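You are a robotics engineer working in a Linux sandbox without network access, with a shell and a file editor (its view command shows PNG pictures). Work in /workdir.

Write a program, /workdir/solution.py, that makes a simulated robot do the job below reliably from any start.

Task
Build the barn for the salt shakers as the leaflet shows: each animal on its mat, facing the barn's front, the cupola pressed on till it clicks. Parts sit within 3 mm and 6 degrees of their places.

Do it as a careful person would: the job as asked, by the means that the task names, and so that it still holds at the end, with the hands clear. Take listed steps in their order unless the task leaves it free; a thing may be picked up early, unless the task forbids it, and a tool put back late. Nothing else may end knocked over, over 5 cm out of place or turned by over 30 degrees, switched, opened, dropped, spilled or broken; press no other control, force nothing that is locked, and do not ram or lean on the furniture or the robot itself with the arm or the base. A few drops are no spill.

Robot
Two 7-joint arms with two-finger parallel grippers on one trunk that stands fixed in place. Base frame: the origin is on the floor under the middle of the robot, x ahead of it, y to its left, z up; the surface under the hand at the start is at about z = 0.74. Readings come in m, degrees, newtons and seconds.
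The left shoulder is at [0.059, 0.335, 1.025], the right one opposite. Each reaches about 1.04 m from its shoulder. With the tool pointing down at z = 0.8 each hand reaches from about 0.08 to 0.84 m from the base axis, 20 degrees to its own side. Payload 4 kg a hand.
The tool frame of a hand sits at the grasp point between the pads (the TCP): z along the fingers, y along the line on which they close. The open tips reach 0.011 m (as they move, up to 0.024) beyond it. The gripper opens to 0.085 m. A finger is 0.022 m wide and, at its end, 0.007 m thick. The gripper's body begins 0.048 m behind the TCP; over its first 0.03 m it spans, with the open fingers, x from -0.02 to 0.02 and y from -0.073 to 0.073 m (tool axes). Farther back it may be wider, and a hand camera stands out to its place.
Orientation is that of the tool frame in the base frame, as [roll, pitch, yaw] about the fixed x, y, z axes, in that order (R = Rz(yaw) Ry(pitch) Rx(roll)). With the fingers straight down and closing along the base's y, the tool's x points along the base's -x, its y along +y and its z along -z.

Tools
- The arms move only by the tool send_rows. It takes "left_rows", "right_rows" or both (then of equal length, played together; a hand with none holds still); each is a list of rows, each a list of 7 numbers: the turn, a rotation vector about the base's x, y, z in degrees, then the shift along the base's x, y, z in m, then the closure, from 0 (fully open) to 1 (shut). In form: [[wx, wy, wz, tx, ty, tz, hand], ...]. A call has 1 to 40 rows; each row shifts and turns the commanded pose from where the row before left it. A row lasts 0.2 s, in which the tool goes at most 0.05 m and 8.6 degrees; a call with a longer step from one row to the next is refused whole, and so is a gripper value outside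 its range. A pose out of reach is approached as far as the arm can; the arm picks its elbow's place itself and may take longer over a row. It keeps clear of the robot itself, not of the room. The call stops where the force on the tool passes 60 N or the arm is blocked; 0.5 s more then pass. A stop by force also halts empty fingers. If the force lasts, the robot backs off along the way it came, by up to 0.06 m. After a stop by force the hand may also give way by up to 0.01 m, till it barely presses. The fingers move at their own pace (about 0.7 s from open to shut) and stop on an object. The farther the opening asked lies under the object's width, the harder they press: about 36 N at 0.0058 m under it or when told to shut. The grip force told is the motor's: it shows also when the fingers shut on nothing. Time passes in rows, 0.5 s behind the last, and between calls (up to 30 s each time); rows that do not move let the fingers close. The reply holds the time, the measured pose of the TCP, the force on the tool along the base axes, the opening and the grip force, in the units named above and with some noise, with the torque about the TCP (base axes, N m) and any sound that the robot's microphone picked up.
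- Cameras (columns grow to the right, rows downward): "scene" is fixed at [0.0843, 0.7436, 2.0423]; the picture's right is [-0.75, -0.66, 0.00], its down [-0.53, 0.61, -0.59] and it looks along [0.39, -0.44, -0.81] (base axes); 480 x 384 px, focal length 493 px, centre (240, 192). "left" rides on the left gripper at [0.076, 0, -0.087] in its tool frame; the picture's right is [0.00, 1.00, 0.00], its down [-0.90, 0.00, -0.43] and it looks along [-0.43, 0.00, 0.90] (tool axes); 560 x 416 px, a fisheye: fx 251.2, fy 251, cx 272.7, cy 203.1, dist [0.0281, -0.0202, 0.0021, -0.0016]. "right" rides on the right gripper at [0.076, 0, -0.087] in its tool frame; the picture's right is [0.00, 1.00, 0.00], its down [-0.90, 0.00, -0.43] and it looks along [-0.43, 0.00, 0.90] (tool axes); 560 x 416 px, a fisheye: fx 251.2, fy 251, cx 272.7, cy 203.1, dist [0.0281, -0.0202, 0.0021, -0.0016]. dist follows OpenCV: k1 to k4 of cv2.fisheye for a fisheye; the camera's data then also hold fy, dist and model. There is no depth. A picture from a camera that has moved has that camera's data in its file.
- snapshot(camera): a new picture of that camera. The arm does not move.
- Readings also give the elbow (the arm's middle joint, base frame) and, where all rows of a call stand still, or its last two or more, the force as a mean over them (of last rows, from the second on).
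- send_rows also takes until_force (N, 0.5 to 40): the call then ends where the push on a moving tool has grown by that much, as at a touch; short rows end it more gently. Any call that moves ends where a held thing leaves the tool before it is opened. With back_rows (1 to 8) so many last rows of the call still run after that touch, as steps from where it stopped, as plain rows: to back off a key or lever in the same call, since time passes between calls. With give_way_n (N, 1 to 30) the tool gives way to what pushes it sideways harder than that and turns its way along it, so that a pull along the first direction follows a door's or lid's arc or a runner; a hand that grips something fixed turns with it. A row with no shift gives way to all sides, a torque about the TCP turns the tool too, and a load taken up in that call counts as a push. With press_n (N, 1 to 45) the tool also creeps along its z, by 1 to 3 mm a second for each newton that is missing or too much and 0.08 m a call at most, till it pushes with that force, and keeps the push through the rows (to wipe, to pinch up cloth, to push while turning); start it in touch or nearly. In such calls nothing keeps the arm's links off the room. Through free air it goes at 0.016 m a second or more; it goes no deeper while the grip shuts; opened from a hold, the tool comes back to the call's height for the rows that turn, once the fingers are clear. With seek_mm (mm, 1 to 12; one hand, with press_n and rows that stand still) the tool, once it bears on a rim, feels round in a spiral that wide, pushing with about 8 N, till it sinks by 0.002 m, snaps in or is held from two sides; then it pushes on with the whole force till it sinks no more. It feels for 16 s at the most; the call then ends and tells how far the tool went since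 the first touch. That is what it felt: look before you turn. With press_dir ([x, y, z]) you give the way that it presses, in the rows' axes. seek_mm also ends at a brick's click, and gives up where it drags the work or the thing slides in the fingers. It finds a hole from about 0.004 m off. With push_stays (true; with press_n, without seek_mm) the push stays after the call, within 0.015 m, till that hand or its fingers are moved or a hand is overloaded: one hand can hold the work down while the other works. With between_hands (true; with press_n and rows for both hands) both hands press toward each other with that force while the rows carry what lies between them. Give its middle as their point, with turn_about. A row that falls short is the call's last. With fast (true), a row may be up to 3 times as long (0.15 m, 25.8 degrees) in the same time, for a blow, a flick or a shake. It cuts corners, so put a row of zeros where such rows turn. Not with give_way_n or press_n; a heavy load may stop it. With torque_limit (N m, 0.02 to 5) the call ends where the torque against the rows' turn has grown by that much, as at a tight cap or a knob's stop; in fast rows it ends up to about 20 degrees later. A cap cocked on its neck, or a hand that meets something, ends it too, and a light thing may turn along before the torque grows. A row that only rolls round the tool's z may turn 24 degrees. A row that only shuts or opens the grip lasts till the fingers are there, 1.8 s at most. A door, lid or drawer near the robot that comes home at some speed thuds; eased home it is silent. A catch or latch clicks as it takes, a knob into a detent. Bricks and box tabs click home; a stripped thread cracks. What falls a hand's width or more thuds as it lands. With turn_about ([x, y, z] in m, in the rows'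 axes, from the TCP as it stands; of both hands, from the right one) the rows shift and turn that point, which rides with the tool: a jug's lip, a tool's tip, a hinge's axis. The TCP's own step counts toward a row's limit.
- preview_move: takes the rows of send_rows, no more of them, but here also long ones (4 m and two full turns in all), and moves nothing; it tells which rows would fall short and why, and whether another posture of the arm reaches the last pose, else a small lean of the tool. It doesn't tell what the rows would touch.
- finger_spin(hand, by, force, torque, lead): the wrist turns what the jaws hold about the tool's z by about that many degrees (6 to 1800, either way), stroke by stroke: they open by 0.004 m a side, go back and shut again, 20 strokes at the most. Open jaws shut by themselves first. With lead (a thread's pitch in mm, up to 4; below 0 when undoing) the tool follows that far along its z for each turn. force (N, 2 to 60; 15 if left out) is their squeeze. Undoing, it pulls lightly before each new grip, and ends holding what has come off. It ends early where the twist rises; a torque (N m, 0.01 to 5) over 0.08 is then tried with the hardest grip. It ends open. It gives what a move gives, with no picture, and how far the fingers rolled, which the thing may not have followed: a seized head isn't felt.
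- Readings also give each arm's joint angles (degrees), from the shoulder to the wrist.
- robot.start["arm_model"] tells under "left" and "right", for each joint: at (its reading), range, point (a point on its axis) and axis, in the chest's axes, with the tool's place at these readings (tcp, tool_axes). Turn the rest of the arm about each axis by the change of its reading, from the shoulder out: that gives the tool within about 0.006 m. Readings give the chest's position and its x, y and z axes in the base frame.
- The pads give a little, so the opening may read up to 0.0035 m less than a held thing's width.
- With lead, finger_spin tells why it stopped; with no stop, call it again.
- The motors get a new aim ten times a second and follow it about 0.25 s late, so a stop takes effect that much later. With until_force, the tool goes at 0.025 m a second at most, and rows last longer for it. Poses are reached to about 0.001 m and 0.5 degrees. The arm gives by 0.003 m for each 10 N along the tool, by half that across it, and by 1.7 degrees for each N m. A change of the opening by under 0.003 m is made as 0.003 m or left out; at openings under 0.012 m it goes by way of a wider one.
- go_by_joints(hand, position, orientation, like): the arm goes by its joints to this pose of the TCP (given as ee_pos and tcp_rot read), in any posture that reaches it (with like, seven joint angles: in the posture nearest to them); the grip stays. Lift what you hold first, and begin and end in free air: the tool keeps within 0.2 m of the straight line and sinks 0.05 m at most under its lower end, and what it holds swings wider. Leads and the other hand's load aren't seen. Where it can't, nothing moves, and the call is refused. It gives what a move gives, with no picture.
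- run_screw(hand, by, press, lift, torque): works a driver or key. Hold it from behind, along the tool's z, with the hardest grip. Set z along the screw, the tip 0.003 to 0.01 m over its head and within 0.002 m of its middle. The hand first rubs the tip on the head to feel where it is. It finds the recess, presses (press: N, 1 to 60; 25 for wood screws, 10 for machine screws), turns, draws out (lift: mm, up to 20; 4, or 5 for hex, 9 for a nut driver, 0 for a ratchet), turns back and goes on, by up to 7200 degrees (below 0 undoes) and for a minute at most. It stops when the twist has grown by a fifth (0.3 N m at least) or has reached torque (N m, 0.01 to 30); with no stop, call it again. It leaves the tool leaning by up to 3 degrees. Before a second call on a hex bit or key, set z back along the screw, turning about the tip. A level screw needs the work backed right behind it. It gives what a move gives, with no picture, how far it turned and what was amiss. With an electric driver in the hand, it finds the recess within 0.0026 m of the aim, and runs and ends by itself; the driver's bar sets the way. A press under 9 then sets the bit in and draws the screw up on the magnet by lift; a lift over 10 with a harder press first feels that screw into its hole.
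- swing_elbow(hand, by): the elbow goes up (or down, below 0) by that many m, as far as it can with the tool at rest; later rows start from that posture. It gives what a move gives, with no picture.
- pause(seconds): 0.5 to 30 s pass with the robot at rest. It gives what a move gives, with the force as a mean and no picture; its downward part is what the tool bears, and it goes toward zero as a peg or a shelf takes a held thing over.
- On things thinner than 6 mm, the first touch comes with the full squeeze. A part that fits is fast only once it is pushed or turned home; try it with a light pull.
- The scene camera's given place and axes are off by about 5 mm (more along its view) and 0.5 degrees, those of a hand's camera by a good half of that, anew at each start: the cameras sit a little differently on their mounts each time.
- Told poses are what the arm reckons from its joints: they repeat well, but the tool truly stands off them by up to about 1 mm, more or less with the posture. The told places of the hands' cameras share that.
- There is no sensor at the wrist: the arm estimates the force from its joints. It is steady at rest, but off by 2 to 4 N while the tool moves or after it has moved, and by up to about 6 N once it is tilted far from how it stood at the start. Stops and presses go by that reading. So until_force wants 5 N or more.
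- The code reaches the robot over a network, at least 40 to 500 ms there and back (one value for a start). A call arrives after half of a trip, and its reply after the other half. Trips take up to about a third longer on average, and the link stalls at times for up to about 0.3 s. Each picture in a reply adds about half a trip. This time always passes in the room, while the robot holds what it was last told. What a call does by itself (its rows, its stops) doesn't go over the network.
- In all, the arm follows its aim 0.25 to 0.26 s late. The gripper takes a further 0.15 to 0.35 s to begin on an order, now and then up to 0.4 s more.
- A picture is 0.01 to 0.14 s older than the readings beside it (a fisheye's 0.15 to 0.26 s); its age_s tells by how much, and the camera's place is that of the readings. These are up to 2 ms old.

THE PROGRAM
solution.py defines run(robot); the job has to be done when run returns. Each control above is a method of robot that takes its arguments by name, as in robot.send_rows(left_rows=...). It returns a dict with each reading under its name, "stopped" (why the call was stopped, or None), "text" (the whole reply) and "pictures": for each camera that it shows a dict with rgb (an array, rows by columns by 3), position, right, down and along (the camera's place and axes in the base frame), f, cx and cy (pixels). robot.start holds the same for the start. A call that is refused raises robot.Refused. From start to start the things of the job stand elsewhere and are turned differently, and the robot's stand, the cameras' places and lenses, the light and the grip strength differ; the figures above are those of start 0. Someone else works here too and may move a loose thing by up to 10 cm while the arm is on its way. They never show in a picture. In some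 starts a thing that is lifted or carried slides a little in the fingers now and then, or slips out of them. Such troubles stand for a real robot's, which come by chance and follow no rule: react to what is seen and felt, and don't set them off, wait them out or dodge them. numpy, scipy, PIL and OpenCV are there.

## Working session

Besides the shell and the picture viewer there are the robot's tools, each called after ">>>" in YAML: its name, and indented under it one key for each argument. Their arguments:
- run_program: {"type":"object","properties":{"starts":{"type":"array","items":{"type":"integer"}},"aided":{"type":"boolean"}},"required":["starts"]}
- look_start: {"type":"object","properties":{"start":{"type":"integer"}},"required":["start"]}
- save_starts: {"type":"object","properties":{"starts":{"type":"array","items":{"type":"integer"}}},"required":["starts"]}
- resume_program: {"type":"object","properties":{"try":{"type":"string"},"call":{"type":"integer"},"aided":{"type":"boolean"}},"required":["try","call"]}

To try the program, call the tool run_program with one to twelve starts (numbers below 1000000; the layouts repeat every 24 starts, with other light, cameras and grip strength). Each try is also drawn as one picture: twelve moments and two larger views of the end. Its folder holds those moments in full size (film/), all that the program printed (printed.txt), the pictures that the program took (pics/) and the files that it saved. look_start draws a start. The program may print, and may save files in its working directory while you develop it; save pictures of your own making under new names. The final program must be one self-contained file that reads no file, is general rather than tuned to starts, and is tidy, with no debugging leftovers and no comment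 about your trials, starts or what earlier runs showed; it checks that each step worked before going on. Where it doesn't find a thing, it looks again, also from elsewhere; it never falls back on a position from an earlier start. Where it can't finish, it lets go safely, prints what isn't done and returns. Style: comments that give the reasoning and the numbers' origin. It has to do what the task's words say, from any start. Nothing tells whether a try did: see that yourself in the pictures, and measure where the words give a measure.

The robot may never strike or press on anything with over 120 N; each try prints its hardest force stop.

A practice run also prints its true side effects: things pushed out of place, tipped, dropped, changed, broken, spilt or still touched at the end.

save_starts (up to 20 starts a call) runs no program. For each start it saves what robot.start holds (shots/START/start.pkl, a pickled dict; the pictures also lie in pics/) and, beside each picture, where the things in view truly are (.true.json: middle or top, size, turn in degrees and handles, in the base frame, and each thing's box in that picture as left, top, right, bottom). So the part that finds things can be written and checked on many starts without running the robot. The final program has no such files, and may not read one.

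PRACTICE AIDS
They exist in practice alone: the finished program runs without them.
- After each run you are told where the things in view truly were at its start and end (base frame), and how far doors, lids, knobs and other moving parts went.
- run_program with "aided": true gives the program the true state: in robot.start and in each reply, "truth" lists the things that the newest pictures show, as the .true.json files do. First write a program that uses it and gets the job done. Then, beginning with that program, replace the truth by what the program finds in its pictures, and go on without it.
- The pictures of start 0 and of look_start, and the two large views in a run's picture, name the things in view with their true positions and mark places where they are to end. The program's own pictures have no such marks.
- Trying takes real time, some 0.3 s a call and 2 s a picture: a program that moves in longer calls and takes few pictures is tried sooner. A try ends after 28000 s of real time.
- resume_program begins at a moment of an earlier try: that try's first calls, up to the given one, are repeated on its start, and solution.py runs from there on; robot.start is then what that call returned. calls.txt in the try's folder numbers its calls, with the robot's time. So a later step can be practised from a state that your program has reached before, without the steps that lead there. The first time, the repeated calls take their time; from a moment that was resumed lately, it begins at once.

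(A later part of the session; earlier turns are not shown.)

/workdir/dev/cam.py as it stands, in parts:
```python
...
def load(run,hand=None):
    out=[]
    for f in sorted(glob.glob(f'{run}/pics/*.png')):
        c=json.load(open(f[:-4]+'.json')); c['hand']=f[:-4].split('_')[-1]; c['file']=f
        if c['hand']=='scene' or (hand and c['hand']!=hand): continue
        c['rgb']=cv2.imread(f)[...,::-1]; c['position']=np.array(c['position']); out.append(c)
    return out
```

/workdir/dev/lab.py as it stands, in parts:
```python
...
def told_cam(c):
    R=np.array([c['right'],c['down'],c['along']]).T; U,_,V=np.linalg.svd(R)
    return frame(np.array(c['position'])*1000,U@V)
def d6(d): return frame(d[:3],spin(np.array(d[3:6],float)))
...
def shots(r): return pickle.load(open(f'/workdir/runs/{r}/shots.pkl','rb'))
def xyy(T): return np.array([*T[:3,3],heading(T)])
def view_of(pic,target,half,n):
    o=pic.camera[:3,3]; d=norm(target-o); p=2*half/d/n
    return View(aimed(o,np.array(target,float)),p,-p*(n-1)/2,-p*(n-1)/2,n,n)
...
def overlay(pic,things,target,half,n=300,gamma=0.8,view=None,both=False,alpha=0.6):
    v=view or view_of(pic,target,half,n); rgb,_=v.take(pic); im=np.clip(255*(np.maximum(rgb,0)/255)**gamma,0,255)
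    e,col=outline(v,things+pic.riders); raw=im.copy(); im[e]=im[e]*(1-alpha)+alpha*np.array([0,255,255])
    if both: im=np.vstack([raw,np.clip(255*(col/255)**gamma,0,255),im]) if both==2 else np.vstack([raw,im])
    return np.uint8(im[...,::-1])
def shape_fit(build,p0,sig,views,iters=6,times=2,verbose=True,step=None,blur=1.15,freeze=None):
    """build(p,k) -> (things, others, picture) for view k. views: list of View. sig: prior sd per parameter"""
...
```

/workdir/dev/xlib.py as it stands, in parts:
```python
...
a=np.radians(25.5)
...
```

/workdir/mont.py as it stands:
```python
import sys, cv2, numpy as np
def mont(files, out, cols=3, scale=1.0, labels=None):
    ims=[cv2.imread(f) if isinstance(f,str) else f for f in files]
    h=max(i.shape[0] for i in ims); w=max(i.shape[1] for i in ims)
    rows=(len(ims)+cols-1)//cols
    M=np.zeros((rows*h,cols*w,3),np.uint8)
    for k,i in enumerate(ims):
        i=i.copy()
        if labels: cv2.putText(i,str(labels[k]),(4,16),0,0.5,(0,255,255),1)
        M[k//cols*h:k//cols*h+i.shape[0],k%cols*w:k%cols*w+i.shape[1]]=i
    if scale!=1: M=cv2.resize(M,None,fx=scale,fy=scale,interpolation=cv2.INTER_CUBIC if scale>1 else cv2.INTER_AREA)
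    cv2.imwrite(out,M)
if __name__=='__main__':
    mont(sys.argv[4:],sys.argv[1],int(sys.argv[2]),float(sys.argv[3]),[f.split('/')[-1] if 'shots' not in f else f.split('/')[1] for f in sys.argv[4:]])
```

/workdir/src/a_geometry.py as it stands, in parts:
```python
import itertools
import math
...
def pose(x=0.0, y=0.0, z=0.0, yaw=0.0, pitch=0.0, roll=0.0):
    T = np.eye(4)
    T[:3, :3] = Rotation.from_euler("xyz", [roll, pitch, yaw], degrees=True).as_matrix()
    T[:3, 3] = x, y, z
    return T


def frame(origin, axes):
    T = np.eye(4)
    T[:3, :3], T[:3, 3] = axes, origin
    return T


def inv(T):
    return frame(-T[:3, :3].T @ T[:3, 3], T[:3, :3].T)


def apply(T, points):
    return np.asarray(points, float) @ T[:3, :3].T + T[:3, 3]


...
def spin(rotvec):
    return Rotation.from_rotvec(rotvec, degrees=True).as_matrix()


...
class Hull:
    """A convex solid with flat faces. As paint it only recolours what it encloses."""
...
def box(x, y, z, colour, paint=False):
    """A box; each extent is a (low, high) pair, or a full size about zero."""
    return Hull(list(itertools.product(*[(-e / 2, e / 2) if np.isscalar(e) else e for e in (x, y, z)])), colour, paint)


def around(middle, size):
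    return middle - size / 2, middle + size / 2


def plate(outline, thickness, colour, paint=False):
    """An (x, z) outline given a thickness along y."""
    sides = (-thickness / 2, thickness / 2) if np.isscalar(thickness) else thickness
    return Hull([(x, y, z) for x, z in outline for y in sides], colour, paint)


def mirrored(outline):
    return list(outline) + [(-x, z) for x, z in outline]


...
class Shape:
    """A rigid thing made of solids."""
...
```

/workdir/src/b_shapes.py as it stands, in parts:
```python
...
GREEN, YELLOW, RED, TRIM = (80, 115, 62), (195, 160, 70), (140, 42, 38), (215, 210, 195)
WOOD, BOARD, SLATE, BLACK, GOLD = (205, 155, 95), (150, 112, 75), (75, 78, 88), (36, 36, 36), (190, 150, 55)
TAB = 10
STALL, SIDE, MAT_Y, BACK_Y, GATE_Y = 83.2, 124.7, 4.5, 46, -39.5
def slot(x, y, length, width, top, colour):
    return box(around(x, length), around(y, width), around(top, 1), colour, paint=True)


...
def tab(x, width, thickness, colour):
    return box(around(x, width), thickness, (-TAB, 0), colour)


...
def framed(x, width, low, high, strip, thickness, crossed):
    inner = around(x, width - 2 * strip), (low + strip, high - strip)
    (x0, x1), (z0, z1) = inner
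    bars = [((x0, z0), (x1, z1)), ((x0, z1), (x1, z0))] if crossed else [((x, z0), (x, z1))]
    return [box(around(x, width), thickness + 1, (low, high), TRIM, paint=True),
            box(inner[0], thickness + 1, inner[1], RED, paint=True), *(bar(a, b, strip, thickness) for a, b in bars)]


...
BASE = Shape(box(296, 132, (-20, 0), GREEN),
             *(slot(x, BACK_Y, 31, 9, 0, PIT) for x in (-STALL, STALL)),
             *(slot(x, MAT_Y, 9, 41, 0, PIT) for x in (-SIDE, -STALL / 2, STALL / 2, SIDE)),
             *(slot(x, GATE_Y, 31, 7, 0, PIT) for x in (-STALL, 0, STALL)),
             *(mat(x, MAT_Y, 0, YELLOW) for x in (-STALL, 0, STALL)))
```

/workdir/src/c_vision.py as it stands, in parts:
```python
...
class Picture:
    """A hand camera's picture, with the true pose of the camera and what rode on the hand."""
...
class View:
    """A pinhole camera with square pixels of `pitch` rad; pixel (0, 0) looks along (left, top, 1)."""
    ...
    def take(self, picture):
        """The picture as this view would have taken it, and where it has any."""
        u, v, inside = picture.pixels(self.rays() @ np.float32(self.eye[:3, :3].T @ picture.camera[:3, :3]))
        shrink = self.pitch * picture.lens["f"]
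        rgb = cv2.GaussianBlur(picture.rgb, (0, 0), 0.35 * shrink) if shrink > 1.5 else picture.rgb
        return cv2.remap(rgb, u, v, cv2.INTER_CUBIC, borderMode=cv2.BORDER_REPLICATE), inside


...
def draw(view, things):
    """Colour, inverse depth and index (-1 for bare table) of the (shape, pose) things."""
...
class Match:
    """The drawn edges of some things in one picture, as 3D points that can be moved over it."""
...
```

View /workdir/v/a.png

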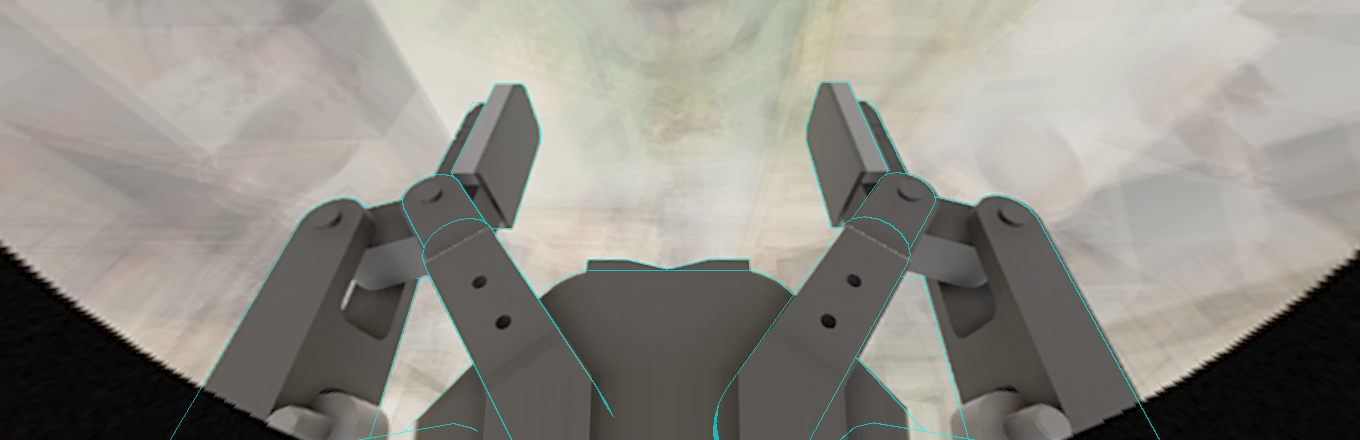

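```bash
cd /workdir && cat >> src/b_shapes.py <<'E'

WALL_HIGH = 89
BACK_WALL = Shape(box(257, 8, (0, WALL_HIGH), RED), *(tab(x, 30, 8, RED) for x in (-STALL, STALL)),
                  *(s for x in (-STALL, 0, STALL) for s in framed(x, 37, 44, 77, 3.5, 8, crossed=False)))
END_WALL = Shape(box(72, 8, (0, WALL_HIGH), RED), tab(0, 40, 8, RED), box(24, 8, (WALL_HIGH, WALL_HIGH + TAB), RED),
                 *framed(0, 66, 4, 85, 5, 8, crossed=True))
DIVIDER = Shape(box(72, 8, (0, 50), WOOD), tab(0, 40, 8, WOOD))
GATE = Shape(box(68, 6, (0, 28), RED), tab(0, 30, 6, RED), *framed(0, 64, 2, 26, 3, 6, crossed=True))
GABLE = Shape(plate(mirrored([(95, 0), (95, 19), (68.5, 78), (0, 109)]), 6, RED),
              *(tab(x, 30, 6, RED) for x in (-50, 50)), *framed(0, 33, 58, 89, 3, 6, crossed=True))
RAIL = Shape(box(170, 6, (0, 4), TRIM), box(170, 6, (18, 22), TRIM), *(tab(x, 30, 6, TRIM) for x in (-50, 50)),
             *(box(around(x, 4), 4, (0, 22), TRIM) for x in np.linspace(-83, 83, 9)))
RACK = Shape(box(270, 290, (-16, 0), BOARD))
RACK_PLACES = {"back wall": (0, 125), "gable": (0, 75), "left end wall": (-55, 25), "right end wall": (55, 25),
               "left divider": (-55, -25), "right divider": (55, -25),
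               "left gate": (-98, -75), "middle gate": (0, -75), "right gate": (98, -75), "rail": (0, -125)}

SHAPES = {"base": BASE, "back wall": BACK_WALL, "gable": GABLE, "rail": RAIL, "rack": RACK,
          **dict.fromkeys(("left end wall", "right end wall"), END_WALL),
          **dict.fromkeys(("left divider", "right divider"), DIVIDER),
          **dict.fromkeys(("left gate", "middle gate", "right gate"), GATE)}


# ----------------------------------------------------------------------------
# The gripper, in its tool frame. It is drawn to hide what it hides, and its
# outline in its own camera's picture tells how that camera sits on its mount.
# ----------------------------------------------------------------------------

OPEN = 85.2
MOUNT = pose(76.4, 0, -87, pitch=-25.5) @ pose(yaw=90)     # the camera as the data sheet has it


def tip_rise(width):
    """How much farther than when open the fingers reach: they swing on links of 57.5 mm."""
    return math.sqrt(57.5 ** 2 - (37 + (width - OPEN) / 2) ** 2) - 44


def tip_reach(width):
    return 11 + tip_rise(width)


@functools.lru_cache(maxsize=None)
def gripper(width):
    swing = np.array([(width - OPEN) / 2, tip_rise(width)])
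    angle = math.atan2(37, 44) - math.atan2(*(swing + (37, 44)))
    root, crank = np.array([13.2, -77.5]), np.array([30.6, -83.5])
    inner, outer = swing + (50.2, -33.5), swing + (68.2, -40)
    knee = crank + spin((0, 0, math.degrees(angle)))[:2, :2] @ (31.5, -4.1)
    ring = np.array([(math.cos(a), math.sin(a)) for a in np.arange(16) * math.pi / 8])

    def link(a, b, radius):
        return np.r_[a + radius * ring, b + radius * ring]

    # Each piece: its half thickness along x and its (y, z) outline.
    pieces = [(7.1, swing + [(48, -35), (56, -35), (56, 4.6), (48, 4.6)]),
              (9.2, swing + [(50, -29.3), (68, -35.8), (68, -41.9), (46, -41.9)]),
              (12.15, link(inner, 0.6 * inner + 0.4 * root, 5.75)),
              (17.3, link(0.63 * inner + 0.37 * root, root, 5.95)),
              (12, link(outer, knee, 5.95)), (11, link(knee, crank, 6.5)),
              (8, [(0, -49.4), (8.2, -47.2), (15.95, -47.2), (15.95, -60), (0, -60)]),
              (10.9, [(0, -51.3), (15.95, -51.3), (20.15, -53.45), (26, -60), (0, -60)]),
              (7.7, [(0, -58), (20, -58), (32, -66), (44.6, -85), (0, -90)])]
    pad = np.add(mirrored([(10.9, -26.1), (10.9, 8.05), (7.9, 11.1)]), (0, swing[1]))
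    pads = [plate(pad, side * (swing[0] + np.array([42.65, 49.25])), BLACK) for side in (-1, 1)]
    rest = [Hull([(x, side * y, z) for x in (-half, half) for y, z in outline], BLACK)
            for half, outline in pieces for side in (-1, 1)]
    return Shape(*pads, *rest, shaded=False)
E
sed -i 's/^import itertools/import functools\nimport itertools/' src/a_geometry.py
cat >> dev/lab.py <<'E'
I4=np.eye(4); DOWN=pose(pitch=180)
CAL=pickle.load(open('/workdir/dev/calib.pkl','rb'))
CAL[(15,'right')]=np.load('/workdir/dev/c15r.npy')[:6]
def mk(c,n,blur=0.8):
    T=told_cam(c); w=c.get('width',0.0852)*1000; w=OPEN if w>84 else round(w)
    return Picture(c,T@d6(CAL[(n,c['hand'])]),[(gripper(w),T@inv(MOUNT))],blur)
def truth(S):
    o={}
    for c in S:
        for t in c.get('truth') or []:
            if t not in o.setdefault(t['name'],[]): o[t['name']].append(t)
    return o
def tpose(t,z): return pose(t['centre'][0]*1000,t['centre'][1]*1000,z,t['yaw'])
E
cat > t.py <<'E'
exec(open('dev/lab.py').read())
L=shots('005_start15')
R=pose(662,270,756,-96)@pose(0,-125)
parts=[(RACK,I4)]+[(SHAPES[n],pose(*p)) for n,p in RACK_PLACES.items()]
ims=[]
for i in range(14,35):
    p=mk(L[i],15); f=fit(parts,R,[p],freedom=(30,30,3,1,1,30)); print(i,L[i]['tag'],xyy(f.pose),round(f.score,2),apply(inv(f.pose),p.camera[:3,3]).round())
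    v=View(p.camera@pose(roll=10),1/330,-1.0,-0.7,660,440)
    ims.append(overlay(p,[(s,f.pose@q) for s,q in parts],None,None,view=v))
mont([ims[i] for i in (0,2,4,8,10,12,14,17,19)],'v/a.png',3)
E
time python3 t.py
```

```text
14 rack [537.54 283.55 755.14 -96.03] 0.81 [ -2. -46. 290.]
15 rack [537.62 282.86 755.52 -96.08] 0.75 [  65. -103.  247.]
16 rack [537.27 284.55 754.67 -96.07] 0.75 [ -55. -116.  248.]
17 rack [537.46 282.9  755.48 -96.17] 0.81 [ 54.  -4. 247.]
18 rack [537.28 284.71 755.27 -96.06] 0.78 [-65. -17. 247.]
19 rack [536.73 282.82 755.86 -96.14] 0.75 [ 44.  96. 247.]
20 rack [537.64 282.94 755.04 -96.16] 0.71 [-75.  84. 247.]
21 rack [536.42 282.03 755.76 -95.97] 0.79 [-73. -19. 237.]
22 rack [537.62 281.41 755.73 -96.26] 0.79 [ -6. -13. 237.]
23 rack [538.4  281.73 755.81 -96.33] 0.82 [ 66.  -5. 237.]
24 rack [537.84 282.3  755.75 -96.11] 0.73 [  -6. -151.  208.]
25 rack [537.8  282.35 755.85 -96.1 ] 0.76 [   4. -235.  144.]
26 rack [537.36 283.4  755.   -96.27] 0.79 [ 93.  22. 273.]
27 rack [536.   282.99 754.74 -96.17] 0.76 [ 96. -78. 253.]
28 rack [538.02 283.48 755.55 -96.27] 0.73 [ 78.  82. 253.]
29 rack [536.83 283.08 754.89 -96.27] 0.73 [ 65.  87. 274.]
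30 rack [537.16 282.71 755.59 -96.28] 0.65 [  2. 115. 272.]
31 rack [536.81 282.44 755.02 -96.23] 0.71 [-65.  87. 272.]
32 rack [537.38 282.78 755.41 -96.34] 0.75 [-91.  24. 272.]
33 rack [536.87 282.41 755.8  -96.2 ] 0.73 [-74. -76. 254.]
34 rack [537.1  281.98 754.98 -96.2 ] 0.7 [-91.  85. 253.]
real	0m5.100s
user	0m4.909s
sys	0m0.287s
```

View /workdir/v/a.png

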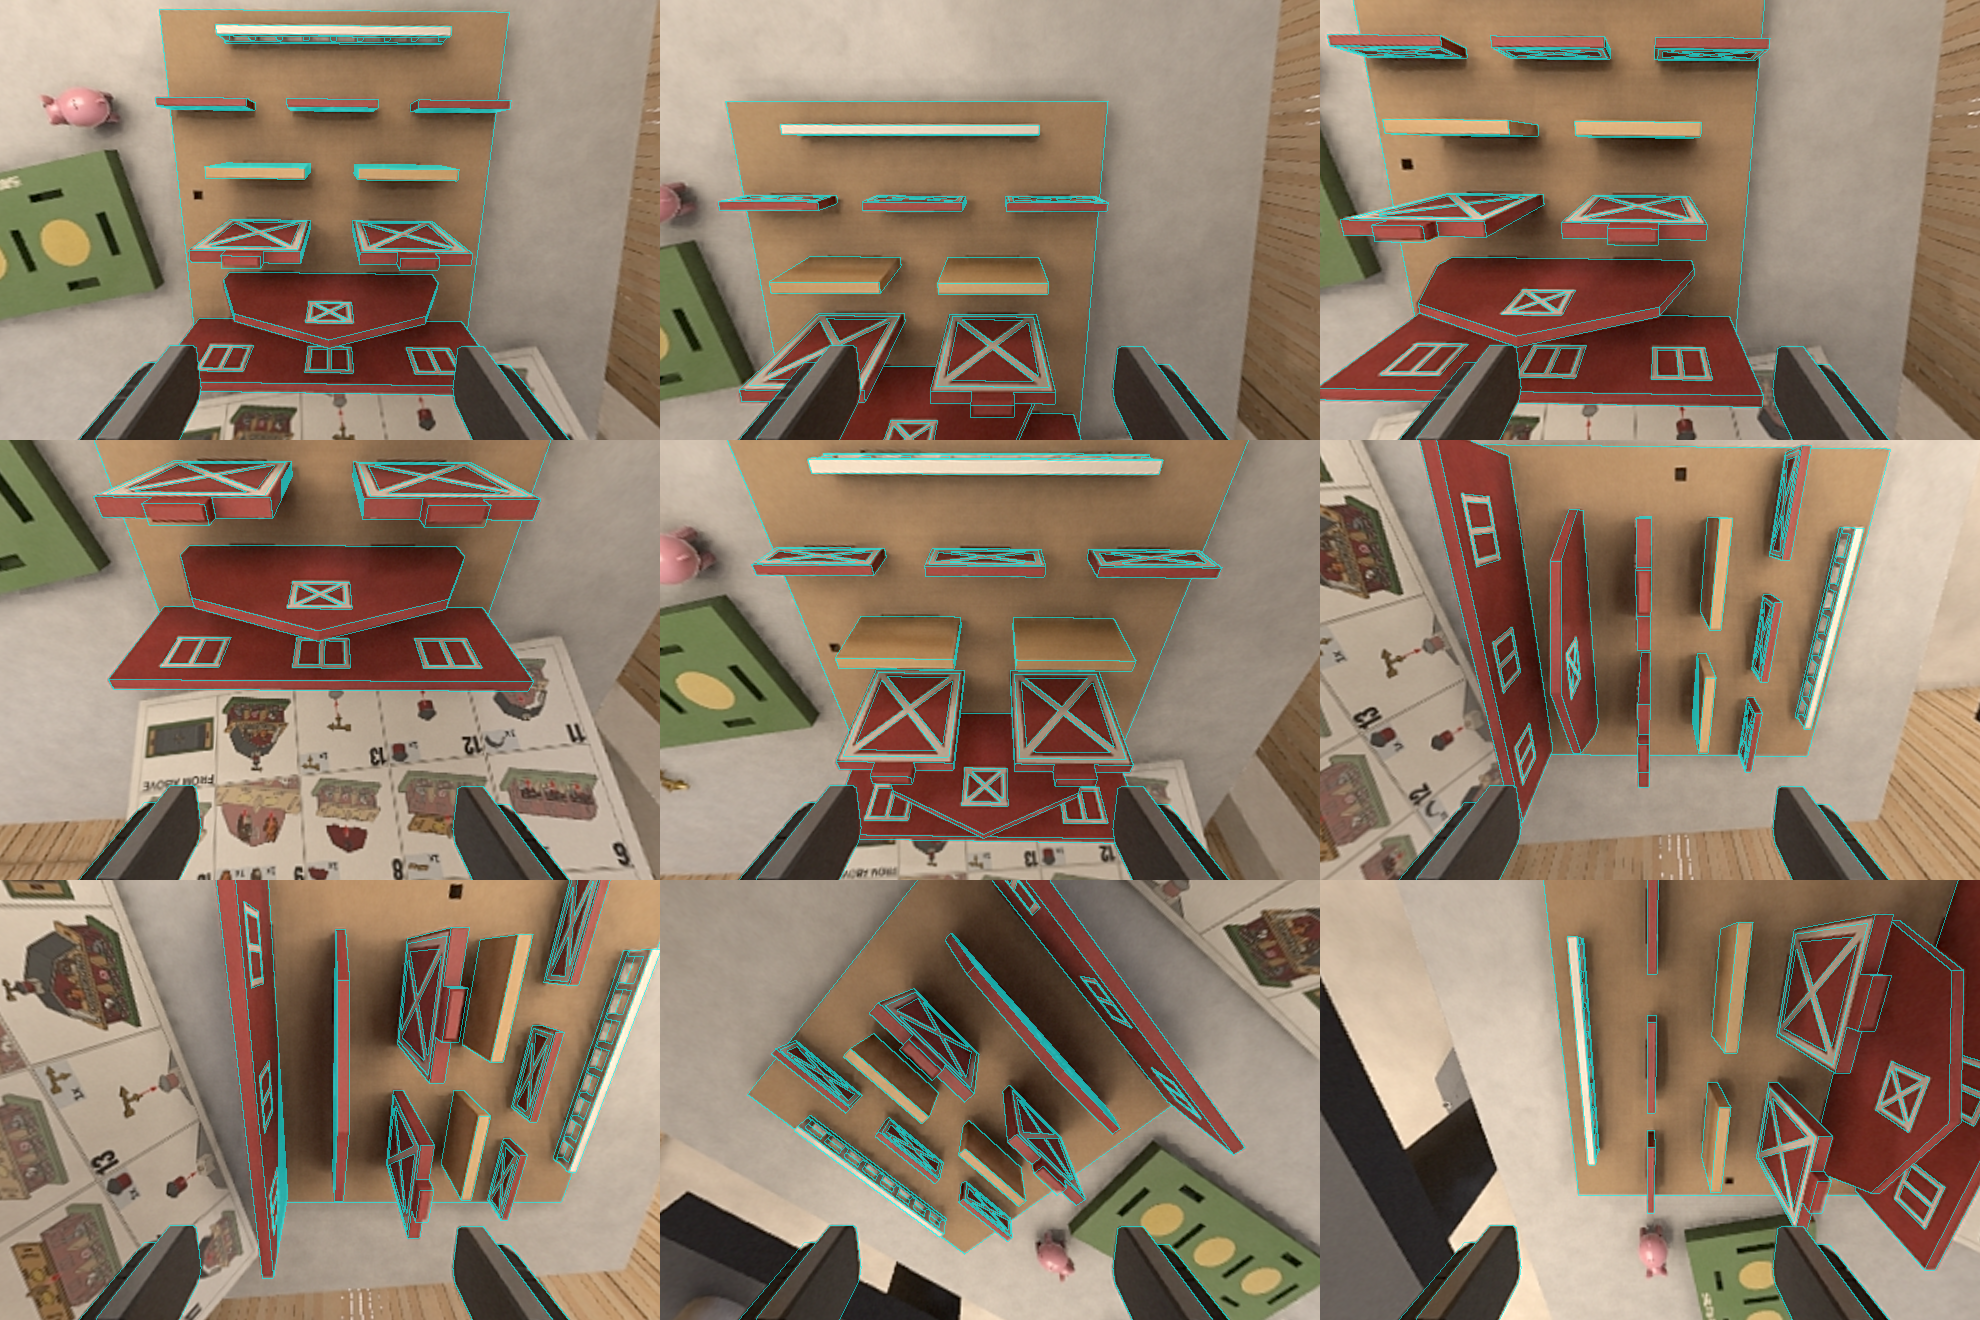

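```bash
cd /workdir && cat >> dev/lab.py <<'E'
import re
class Snip:
    "source with «value» or «value|sd» marks; the snippet must set PARTS=[(shape,pose)..]"
    def __init__(s,src):
        s.bits=re.split('«(.*?)»',src); m=[b.split('|') for b in s.bits[1::2]]
        s.p=np.array([float(a[0]) for a in m]); s.sig=np.array([float(a[1]) if len(a)>1 else 2. for a in m]); s.cache={}
    def text(s,p,nd=None,marks=False):
        b=list(s.bits)
        f=lambda v:repr(float(v)) if nd is None else ('%g'%(round(v,nd)+0))
        b[1::2]=[('«%s|%g»'%(f(v),g) if marks else f(v)) for v,g in zip(p,s.sig)]
        return ''.join(b)
    def make(s,p=None):
        p=s.p if p is None else p; k=p.tobytes()
        if k not in s.cache:
            if len(s.cache)>400: s.cache.clear()
            env=dict(globals()); exec(s.text(p),env); s.cache[k]=env['PARTS']
        return s.cache[k]
def snip_fit(sn,pics,poses,views,others=None,iters=4,times=2,blur=1.1):
    def build(p,k,v): return [(s,poses[k]@q) for s,q in sn.make(p)],(others[k] if others else [])+pics[k].riders,pics[k],v
    sn.p,sd=shape_fit(build,sn.p,sn.sig,views,iters=iters,times=times,blur=blur); return sd
def auto_view(pic,parts,T,c=1): return Match(pic,[(s,T@q) for s,q in parts],[],c).view
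def colours(pics,things_k,views):
    "median seen colour for each drawn colour, relative to the table/ref"
    acc={}
    for p,th,v in zip(pics,things_k,views):
        col,near,own=draw(v,th+p.riders); flat=draw(v,[(Shape(*s.solids,shaded=False),T) for s,T in th]+p.riders)[0]; rgb,ins=v.take(p)
        key=(flat@[65536,256,1]).astype(int)
        for k in np.unique(key):
            m=cv2.erode(np.uint8((key==k)&ins),np.ones((2,2),np.uint8))>0
            if m.sum()>3: acc.setdefault(k,[]).append(rgb[m]/(col[m]/flat[m]))
    return {(k>>16,(k>>8)&255,k&255):np.median(np.concatenate(v),0) for k,v in acc.items()}
E
cat > dev/s_rack.txt <<'E'
WALL_HIGH = «89»
BACK_WALL = Shape(box(«257», 8, (0, WALL_HIGH), RED),
                  *(s for x in (-STALL, 0, STALL) for s in framed(x, «37», «44», «77», «3.5|1», 8, crossed=False)))
END_WALL = Shape(box(«72», 8, (0, WALL_HIGH), RED), box(«24», 8, (WALL_HIGH, «99»), RED),
                 *framed(0, «70», «2», «87», «5|1», 8, crossed=True))
DIVIDER = Shape(box(«72», 8, (0, «50»), WOOD))
GATE = Shape(box(«68», 6, (0, «28»), RED), *framed(0, «66», «1», «27», «3|1», 6, crossed=True))
GABLE = Shape(plate(mirrored([(«95», 0), («95», «19»), («68.5», «78»), (0, «109»)]), 6, RED),
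              *framed(0, «33», «58», «89», «3|1», 6, crossed=True))
RAIL = Shape(box(170, 6, (0, «4»), TRIM), box(170, 6, («18», «22»), TRIM),
             *(box(around(x, «4|1»), «4|1», (0, 20), TRIM) for x in np.linspace(-1, 1, 9)*«83»))
RACK = Shape(box(«270», («-145», «145»), (-16, 0), BOARD), slot(«121|4»,«0|4»,«8»,«8»,0,(30,25,18)))
a,b,c=«55»,«55»,«98»
PARTS=[(RACK,I4),(BACK_WALL,pose(0,125)),(GABLE,pose(0,«75|1»)),(RAIL,pose(0,-125))]+[(END_WALL,pose(x,«25|1»)) for x in (-a,a)]+[(DIVIDER,pose(x,«-25|1»)) for x in (-b,b)]+[(GATE,pose(x,«-75|1»)) for x in (-c,0,c)]
E
cat > t.py <<'E'
exec(open('dev/lab.py').read())
L=shots('005_start15')
R=pose(537.3,282.7,755.5,-96.15); sn=Snip(open('dev/s_rack.txt').read())
pics=[mk(L[i],15) for i in (14,17,21,23,24,25,26,29,31,33)]
for r in range(2):
    poses=[fit(sn.make(),R,[p],freedom=(30,30,3,1,1,30)).pose for p in pics]
    views=[auto_view(p,sn.make(),T) for p,T in zip(pics,poses)]
    sd=snip_fit(sn,pics,poses,views,iters=2,times=1)
print(sn.text(sn.p,1)); print(sd); print(np.mean([xyy(T) for T in poses],0))
c=colours(pics,[[(s,T@q) for s,q in sn.make()] for T in poses],views)
for k,v in c.items(): print(k,(v/c[(170,170,170)]*170).round())
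E
(time python3 t.py) > v/rack.log 2>&1 &
cd /workdir && cat > t2.py <<'E'
exec(open('dev/lab.py').read())
L=shots('005_start15'); ims=[]
for i in range(45,54):
    p=mk(L[i],15); v=view_of(p,np.array([707,-353,820]),140,400); ims.append(np.uint8(np.clip(v.take(p)[0][...,::-1],0,255)))
V=[]
for i in range(54,62):
    p=mk(L[i],15); v=view_of(p,np.array([712,-127,745]),35,400); V.append(np.uint8(np.clip(v.take(p)[0][...,::-1],0,255)))
mont(ims[:6]+V[:6],'v/a.png',4,1,list(range(45,51))+list(range(54,60)))
E
python3 t2.py
```

```text
(no output)
```

View /workdir/v/a.png

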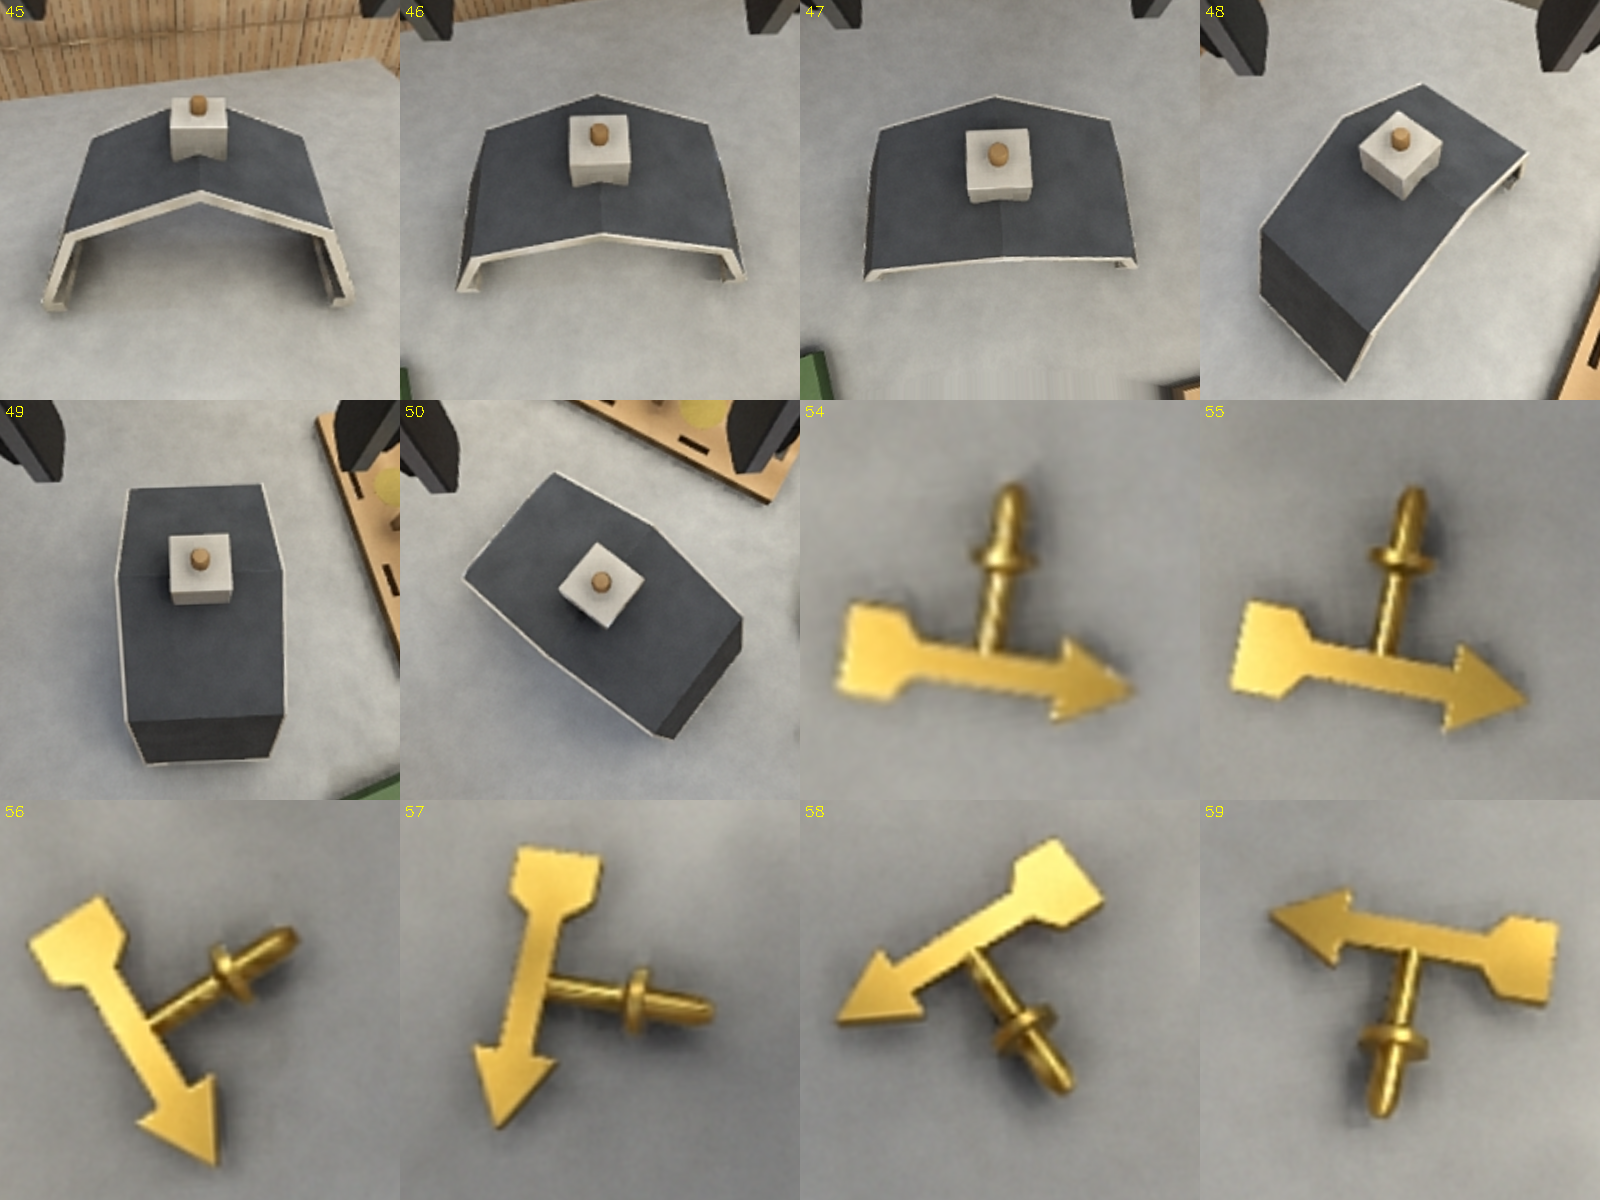

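```bash
cd /workdir && cat v/rack.log | tail -40 && cat src/a_geometry.py
```

```text
0 score 0.770 max step 4.00
1 score 0.783 max step 4.00
import functools
import itertools
import math

import cv2
import numpy as np
from scipy import fft
from scipy.spatial import ConvexHull
from scipy.spatial.transform import Rotation

# ----------------------------------------------------------------------------
# Poses and solids. All lengths are mm and all angles degrees; a pose is a 4x4.
# ----------------------------------------------------------------------------


def pose(x=0.0, y=0.0, z=0.0, yaw=0.0, pitch=0.0, roll=0.0):
    T = np.eye(4)
    T[:3, :3] = Rotation.from_euler("xyz", [roll, pitch, yaw], degrees=True).as_matrix()
    T[:3, 3] = x, y, z
    return T


def frame(origin, axes):
    T = np.eye(4)
    T[:3, :3], T[:3, 3] = axes, origin
    return T


def inv(T):
    return frame(-T[:3, :3].T @ T[:3, 3], T[:3, :3].T)


def apply(T, points):
    return np.asarray(points, float) @ T[:3, :3].T + T[:3, 3]


def shifted(T, by):
    return frame(T[:3, 3] + by, T[:3, :3])


def raised(T, by):
    return shifted(T, (0, 0, by))


def spin(rotvec):
    return Rotation.from_rotvec(rotvec, degrees=True).as_matrix()


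def turn_between(A, B):
    """The rotation vector, in the outer axes, that turns pose A into pose B."""
    return Rotation.from_matrix(B[:3, :3] @ A[:3, :3].T).as_rotvec(degrees=True)


def apart(A, B):
    """Distance and angle between two poses."""
    return norm(B[:3, 3] - A[:3, 3]), norm(turn_between(A, B))


def heading(T):
    return math.degrees(math.atan2(T[1, 0], T[0, 0]))


def tilt(T):
    return math.degrees(math.acos(np.clip(T[2, 2], -1, 1)))


def wrap(angle):
    return (angle + 180) % 360 - 180


def norm(v):
    return float(np.linalg.norm(v))


def unit(v):
    return np.asarray(v, float) / norm(v)


class Hull:
    """A convex solid with flat faces. As paint it only recolours what it encloses."""

    def __init__(self, points, colour, paint=False):
        hull = ConvexHull(points)
        planes = np.unique(hull.equations.round(5), axis=0)
        self.normals, self.offsets = planes[:, :3], -planes[:, 3]
        self.corners = hull.points[hull.vertices]
        self.triangles = hull.points[hull.simplices]
        self.colour, self.paint = np.float32(colour), paint

    def outside(self, points):
        """How far the points are outside (a lower bound); negative inside."""
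        return (points @ self.normals.T - self.offsets).max(-1)

    def skin(self, step):
        """Points all over the surface, about a step apart."""
        points = []
        for a, b, c in self.triangles:
            n = int(max(norm(b - a), norm(c - a), norm(c - b)) / step) + 1
            i, j = np.tril_indices(n + 1)
            points.append(a + np.outer(i, b - a) / n + np.outer(j, c - b) / n)
        return np.concatenate(points)

    def cast(self, eye, x, y):
        """Inverse depth (0 for a miss) and normal of what the rays (x, y, 1) of a
        pinhole at the pose `eye` hit. A plane's inverse depth is linear in x and y."""
        gaps = self.offsets - self.normals @ eye[:3, 3]
        front = gaps < 0
        if not front.any():
            return None
        k = np.float32(self.normals @ eye[:3, :3] / np.where(gaps == 0, 1e-6, gaps)[:, None])[:, :, None, None]
        planes = k[:, 0] * x + (k[:, 1] * y + k[:, 2])
        entries = planes[front]
        near = entries.min(0)
        hit = near > planes[~front].max(0, initial=0)
        return near * hit, lambda where: self.normals[front][entries[:, where].argmin(0)]


class Egg:
    """An ellipsoid, turned about its centre by roll, pitch and yaw."""

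    def __init__(self, centre, radii, colour, roll=0, pitch=0, yaw=0, paint=False):
        self.centre, self.radii = np.array(centre, float), np.array(radii, float)
        self.axes = pose(yaw=yaw, pitch=pitch, roll=roll)[:3, :3]
        self.squash = (self.axes / self.radii).T        # maps it onto the unit ball
        self.corners = self.centre + np.array(list(itertools.product(*zip(-self.radii, self.radii)))) @ self.axes.T
        self.colour, self.paint = np.float32(colour), paint

    def outside(self, points):
        q = (points - self.centre) @ self.squash.T
        size = np.linalg.norm(q, axis=-1) + 1e-9
        return size * (size - 1) / (np.linalg.norm(q / self.radii, axis=-1) + 1e-9)

    def skin(self, step):
        n = int(13 * (self.radii.max() / step) ** 2) + 12
        z = np.linspace(-1, 1, n)
        turn, r = 2.39996 * np.arange(n), np.sqrt(1 - z * z)       # the golden angle spreads them evenly
        return self.centre + (np.c_[r * np.cos(turn), r * np.sin(turn), z] * self.radii) @ self.axes.T

    def cast(self, eye, x, y):
        start = self.squash @ (eye[:3, 3] - self.centre)
        far = start @ start - 1
        if far <= 0:
            return None
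        rays = [m[0] * x + (m[1] * y + m[2]) for m in self.squash @ eye[:3, :3]]
        along = -sum(s * r for s, r in zip(start, rays))
        root = along * along - far * sum(r * r for r in rays)
        near = np.float32((along + np.sqrt(np.abs(root))) / far * ((root > 0) & (along > 0)))

        def normal(where):
            n = (start + np.stack([r[where] for r in rays], -1) / near[where][:, None]) @ self.squash
            return n / np.linalg.norm(n, axis=1, keepdims=True)
        return near, normal


def box(x, y, z, colour, paint=False):
    """A box; each extent is a (low, high) pair, or a full size about zero."""
    return Hull(list(itertools.product(*[(-e / 2, e / 2) if np.isscalar(e) else e for e in (x, y, z)])), colour, paint)


def around(middle, size):
    return middle - size / 2, middle + size / 2


def plate(outline, thickness, colour, paint=False):
    """An (x, z) outline given a thickness along y."""
    sides = (-thickness / 2, thickness / 2) if np.isscalar(thickness) else thickness
    return Hull([(x, y, z) for x, z in outline for y in sides], colour, paint)


def mirrored(outline):
    return list(outline) + [(-x, z) for x, z in outline]


def lathe(profile, colour, x=0, y=0, sides=24, paint=False):
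    """A round solid about an upright axis, from (radius, z) pairs."""
    turns = np.arange(sides) * 2 * np.pi / sides
    grow = 2 / (1 + math.cos(math.pi / sides))      # so that the polygon has the circle's mean width
    return Hull([(x + grow * r * math.cos(a), y + grow * r * math.sin(a), z) for r, z in profile for a in turns],
                colour, paint)


class Shape:
    """A rigid thing made of solids."""

    def __init__(self, *solids, shaded=True):
        self.solids, self.shaded = solids, shaded
        self.matter = [s for s in solids if not s.paint]
        corners = np.concatenate([s.corners for s in self.matter])
        self.low, self.high = corners.min(0), corners.max(0)
        self.corners = np.array(list(itertools.product(*zip(self.low, self.high))))
        self.middle, self.radius = (self.low + self.high) / 2, norm(self.high - self.low) / 2
        self.skins = {}

    def outside(self, points):
        return np.min([s.outside(points) for s in self.matter], axis=0)

    def skin(self, step=4):
        if step not in self.skins:
            points = np.concatenate([s.skin(step) for s in self.matter])
            points = points[self.outside(points) > -0.5]
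            self.skins[step] = points[np.unique(np.round(points / (0.6 * step)), axis=0, return_index=True)[1]]
        return self.skins[step]
```

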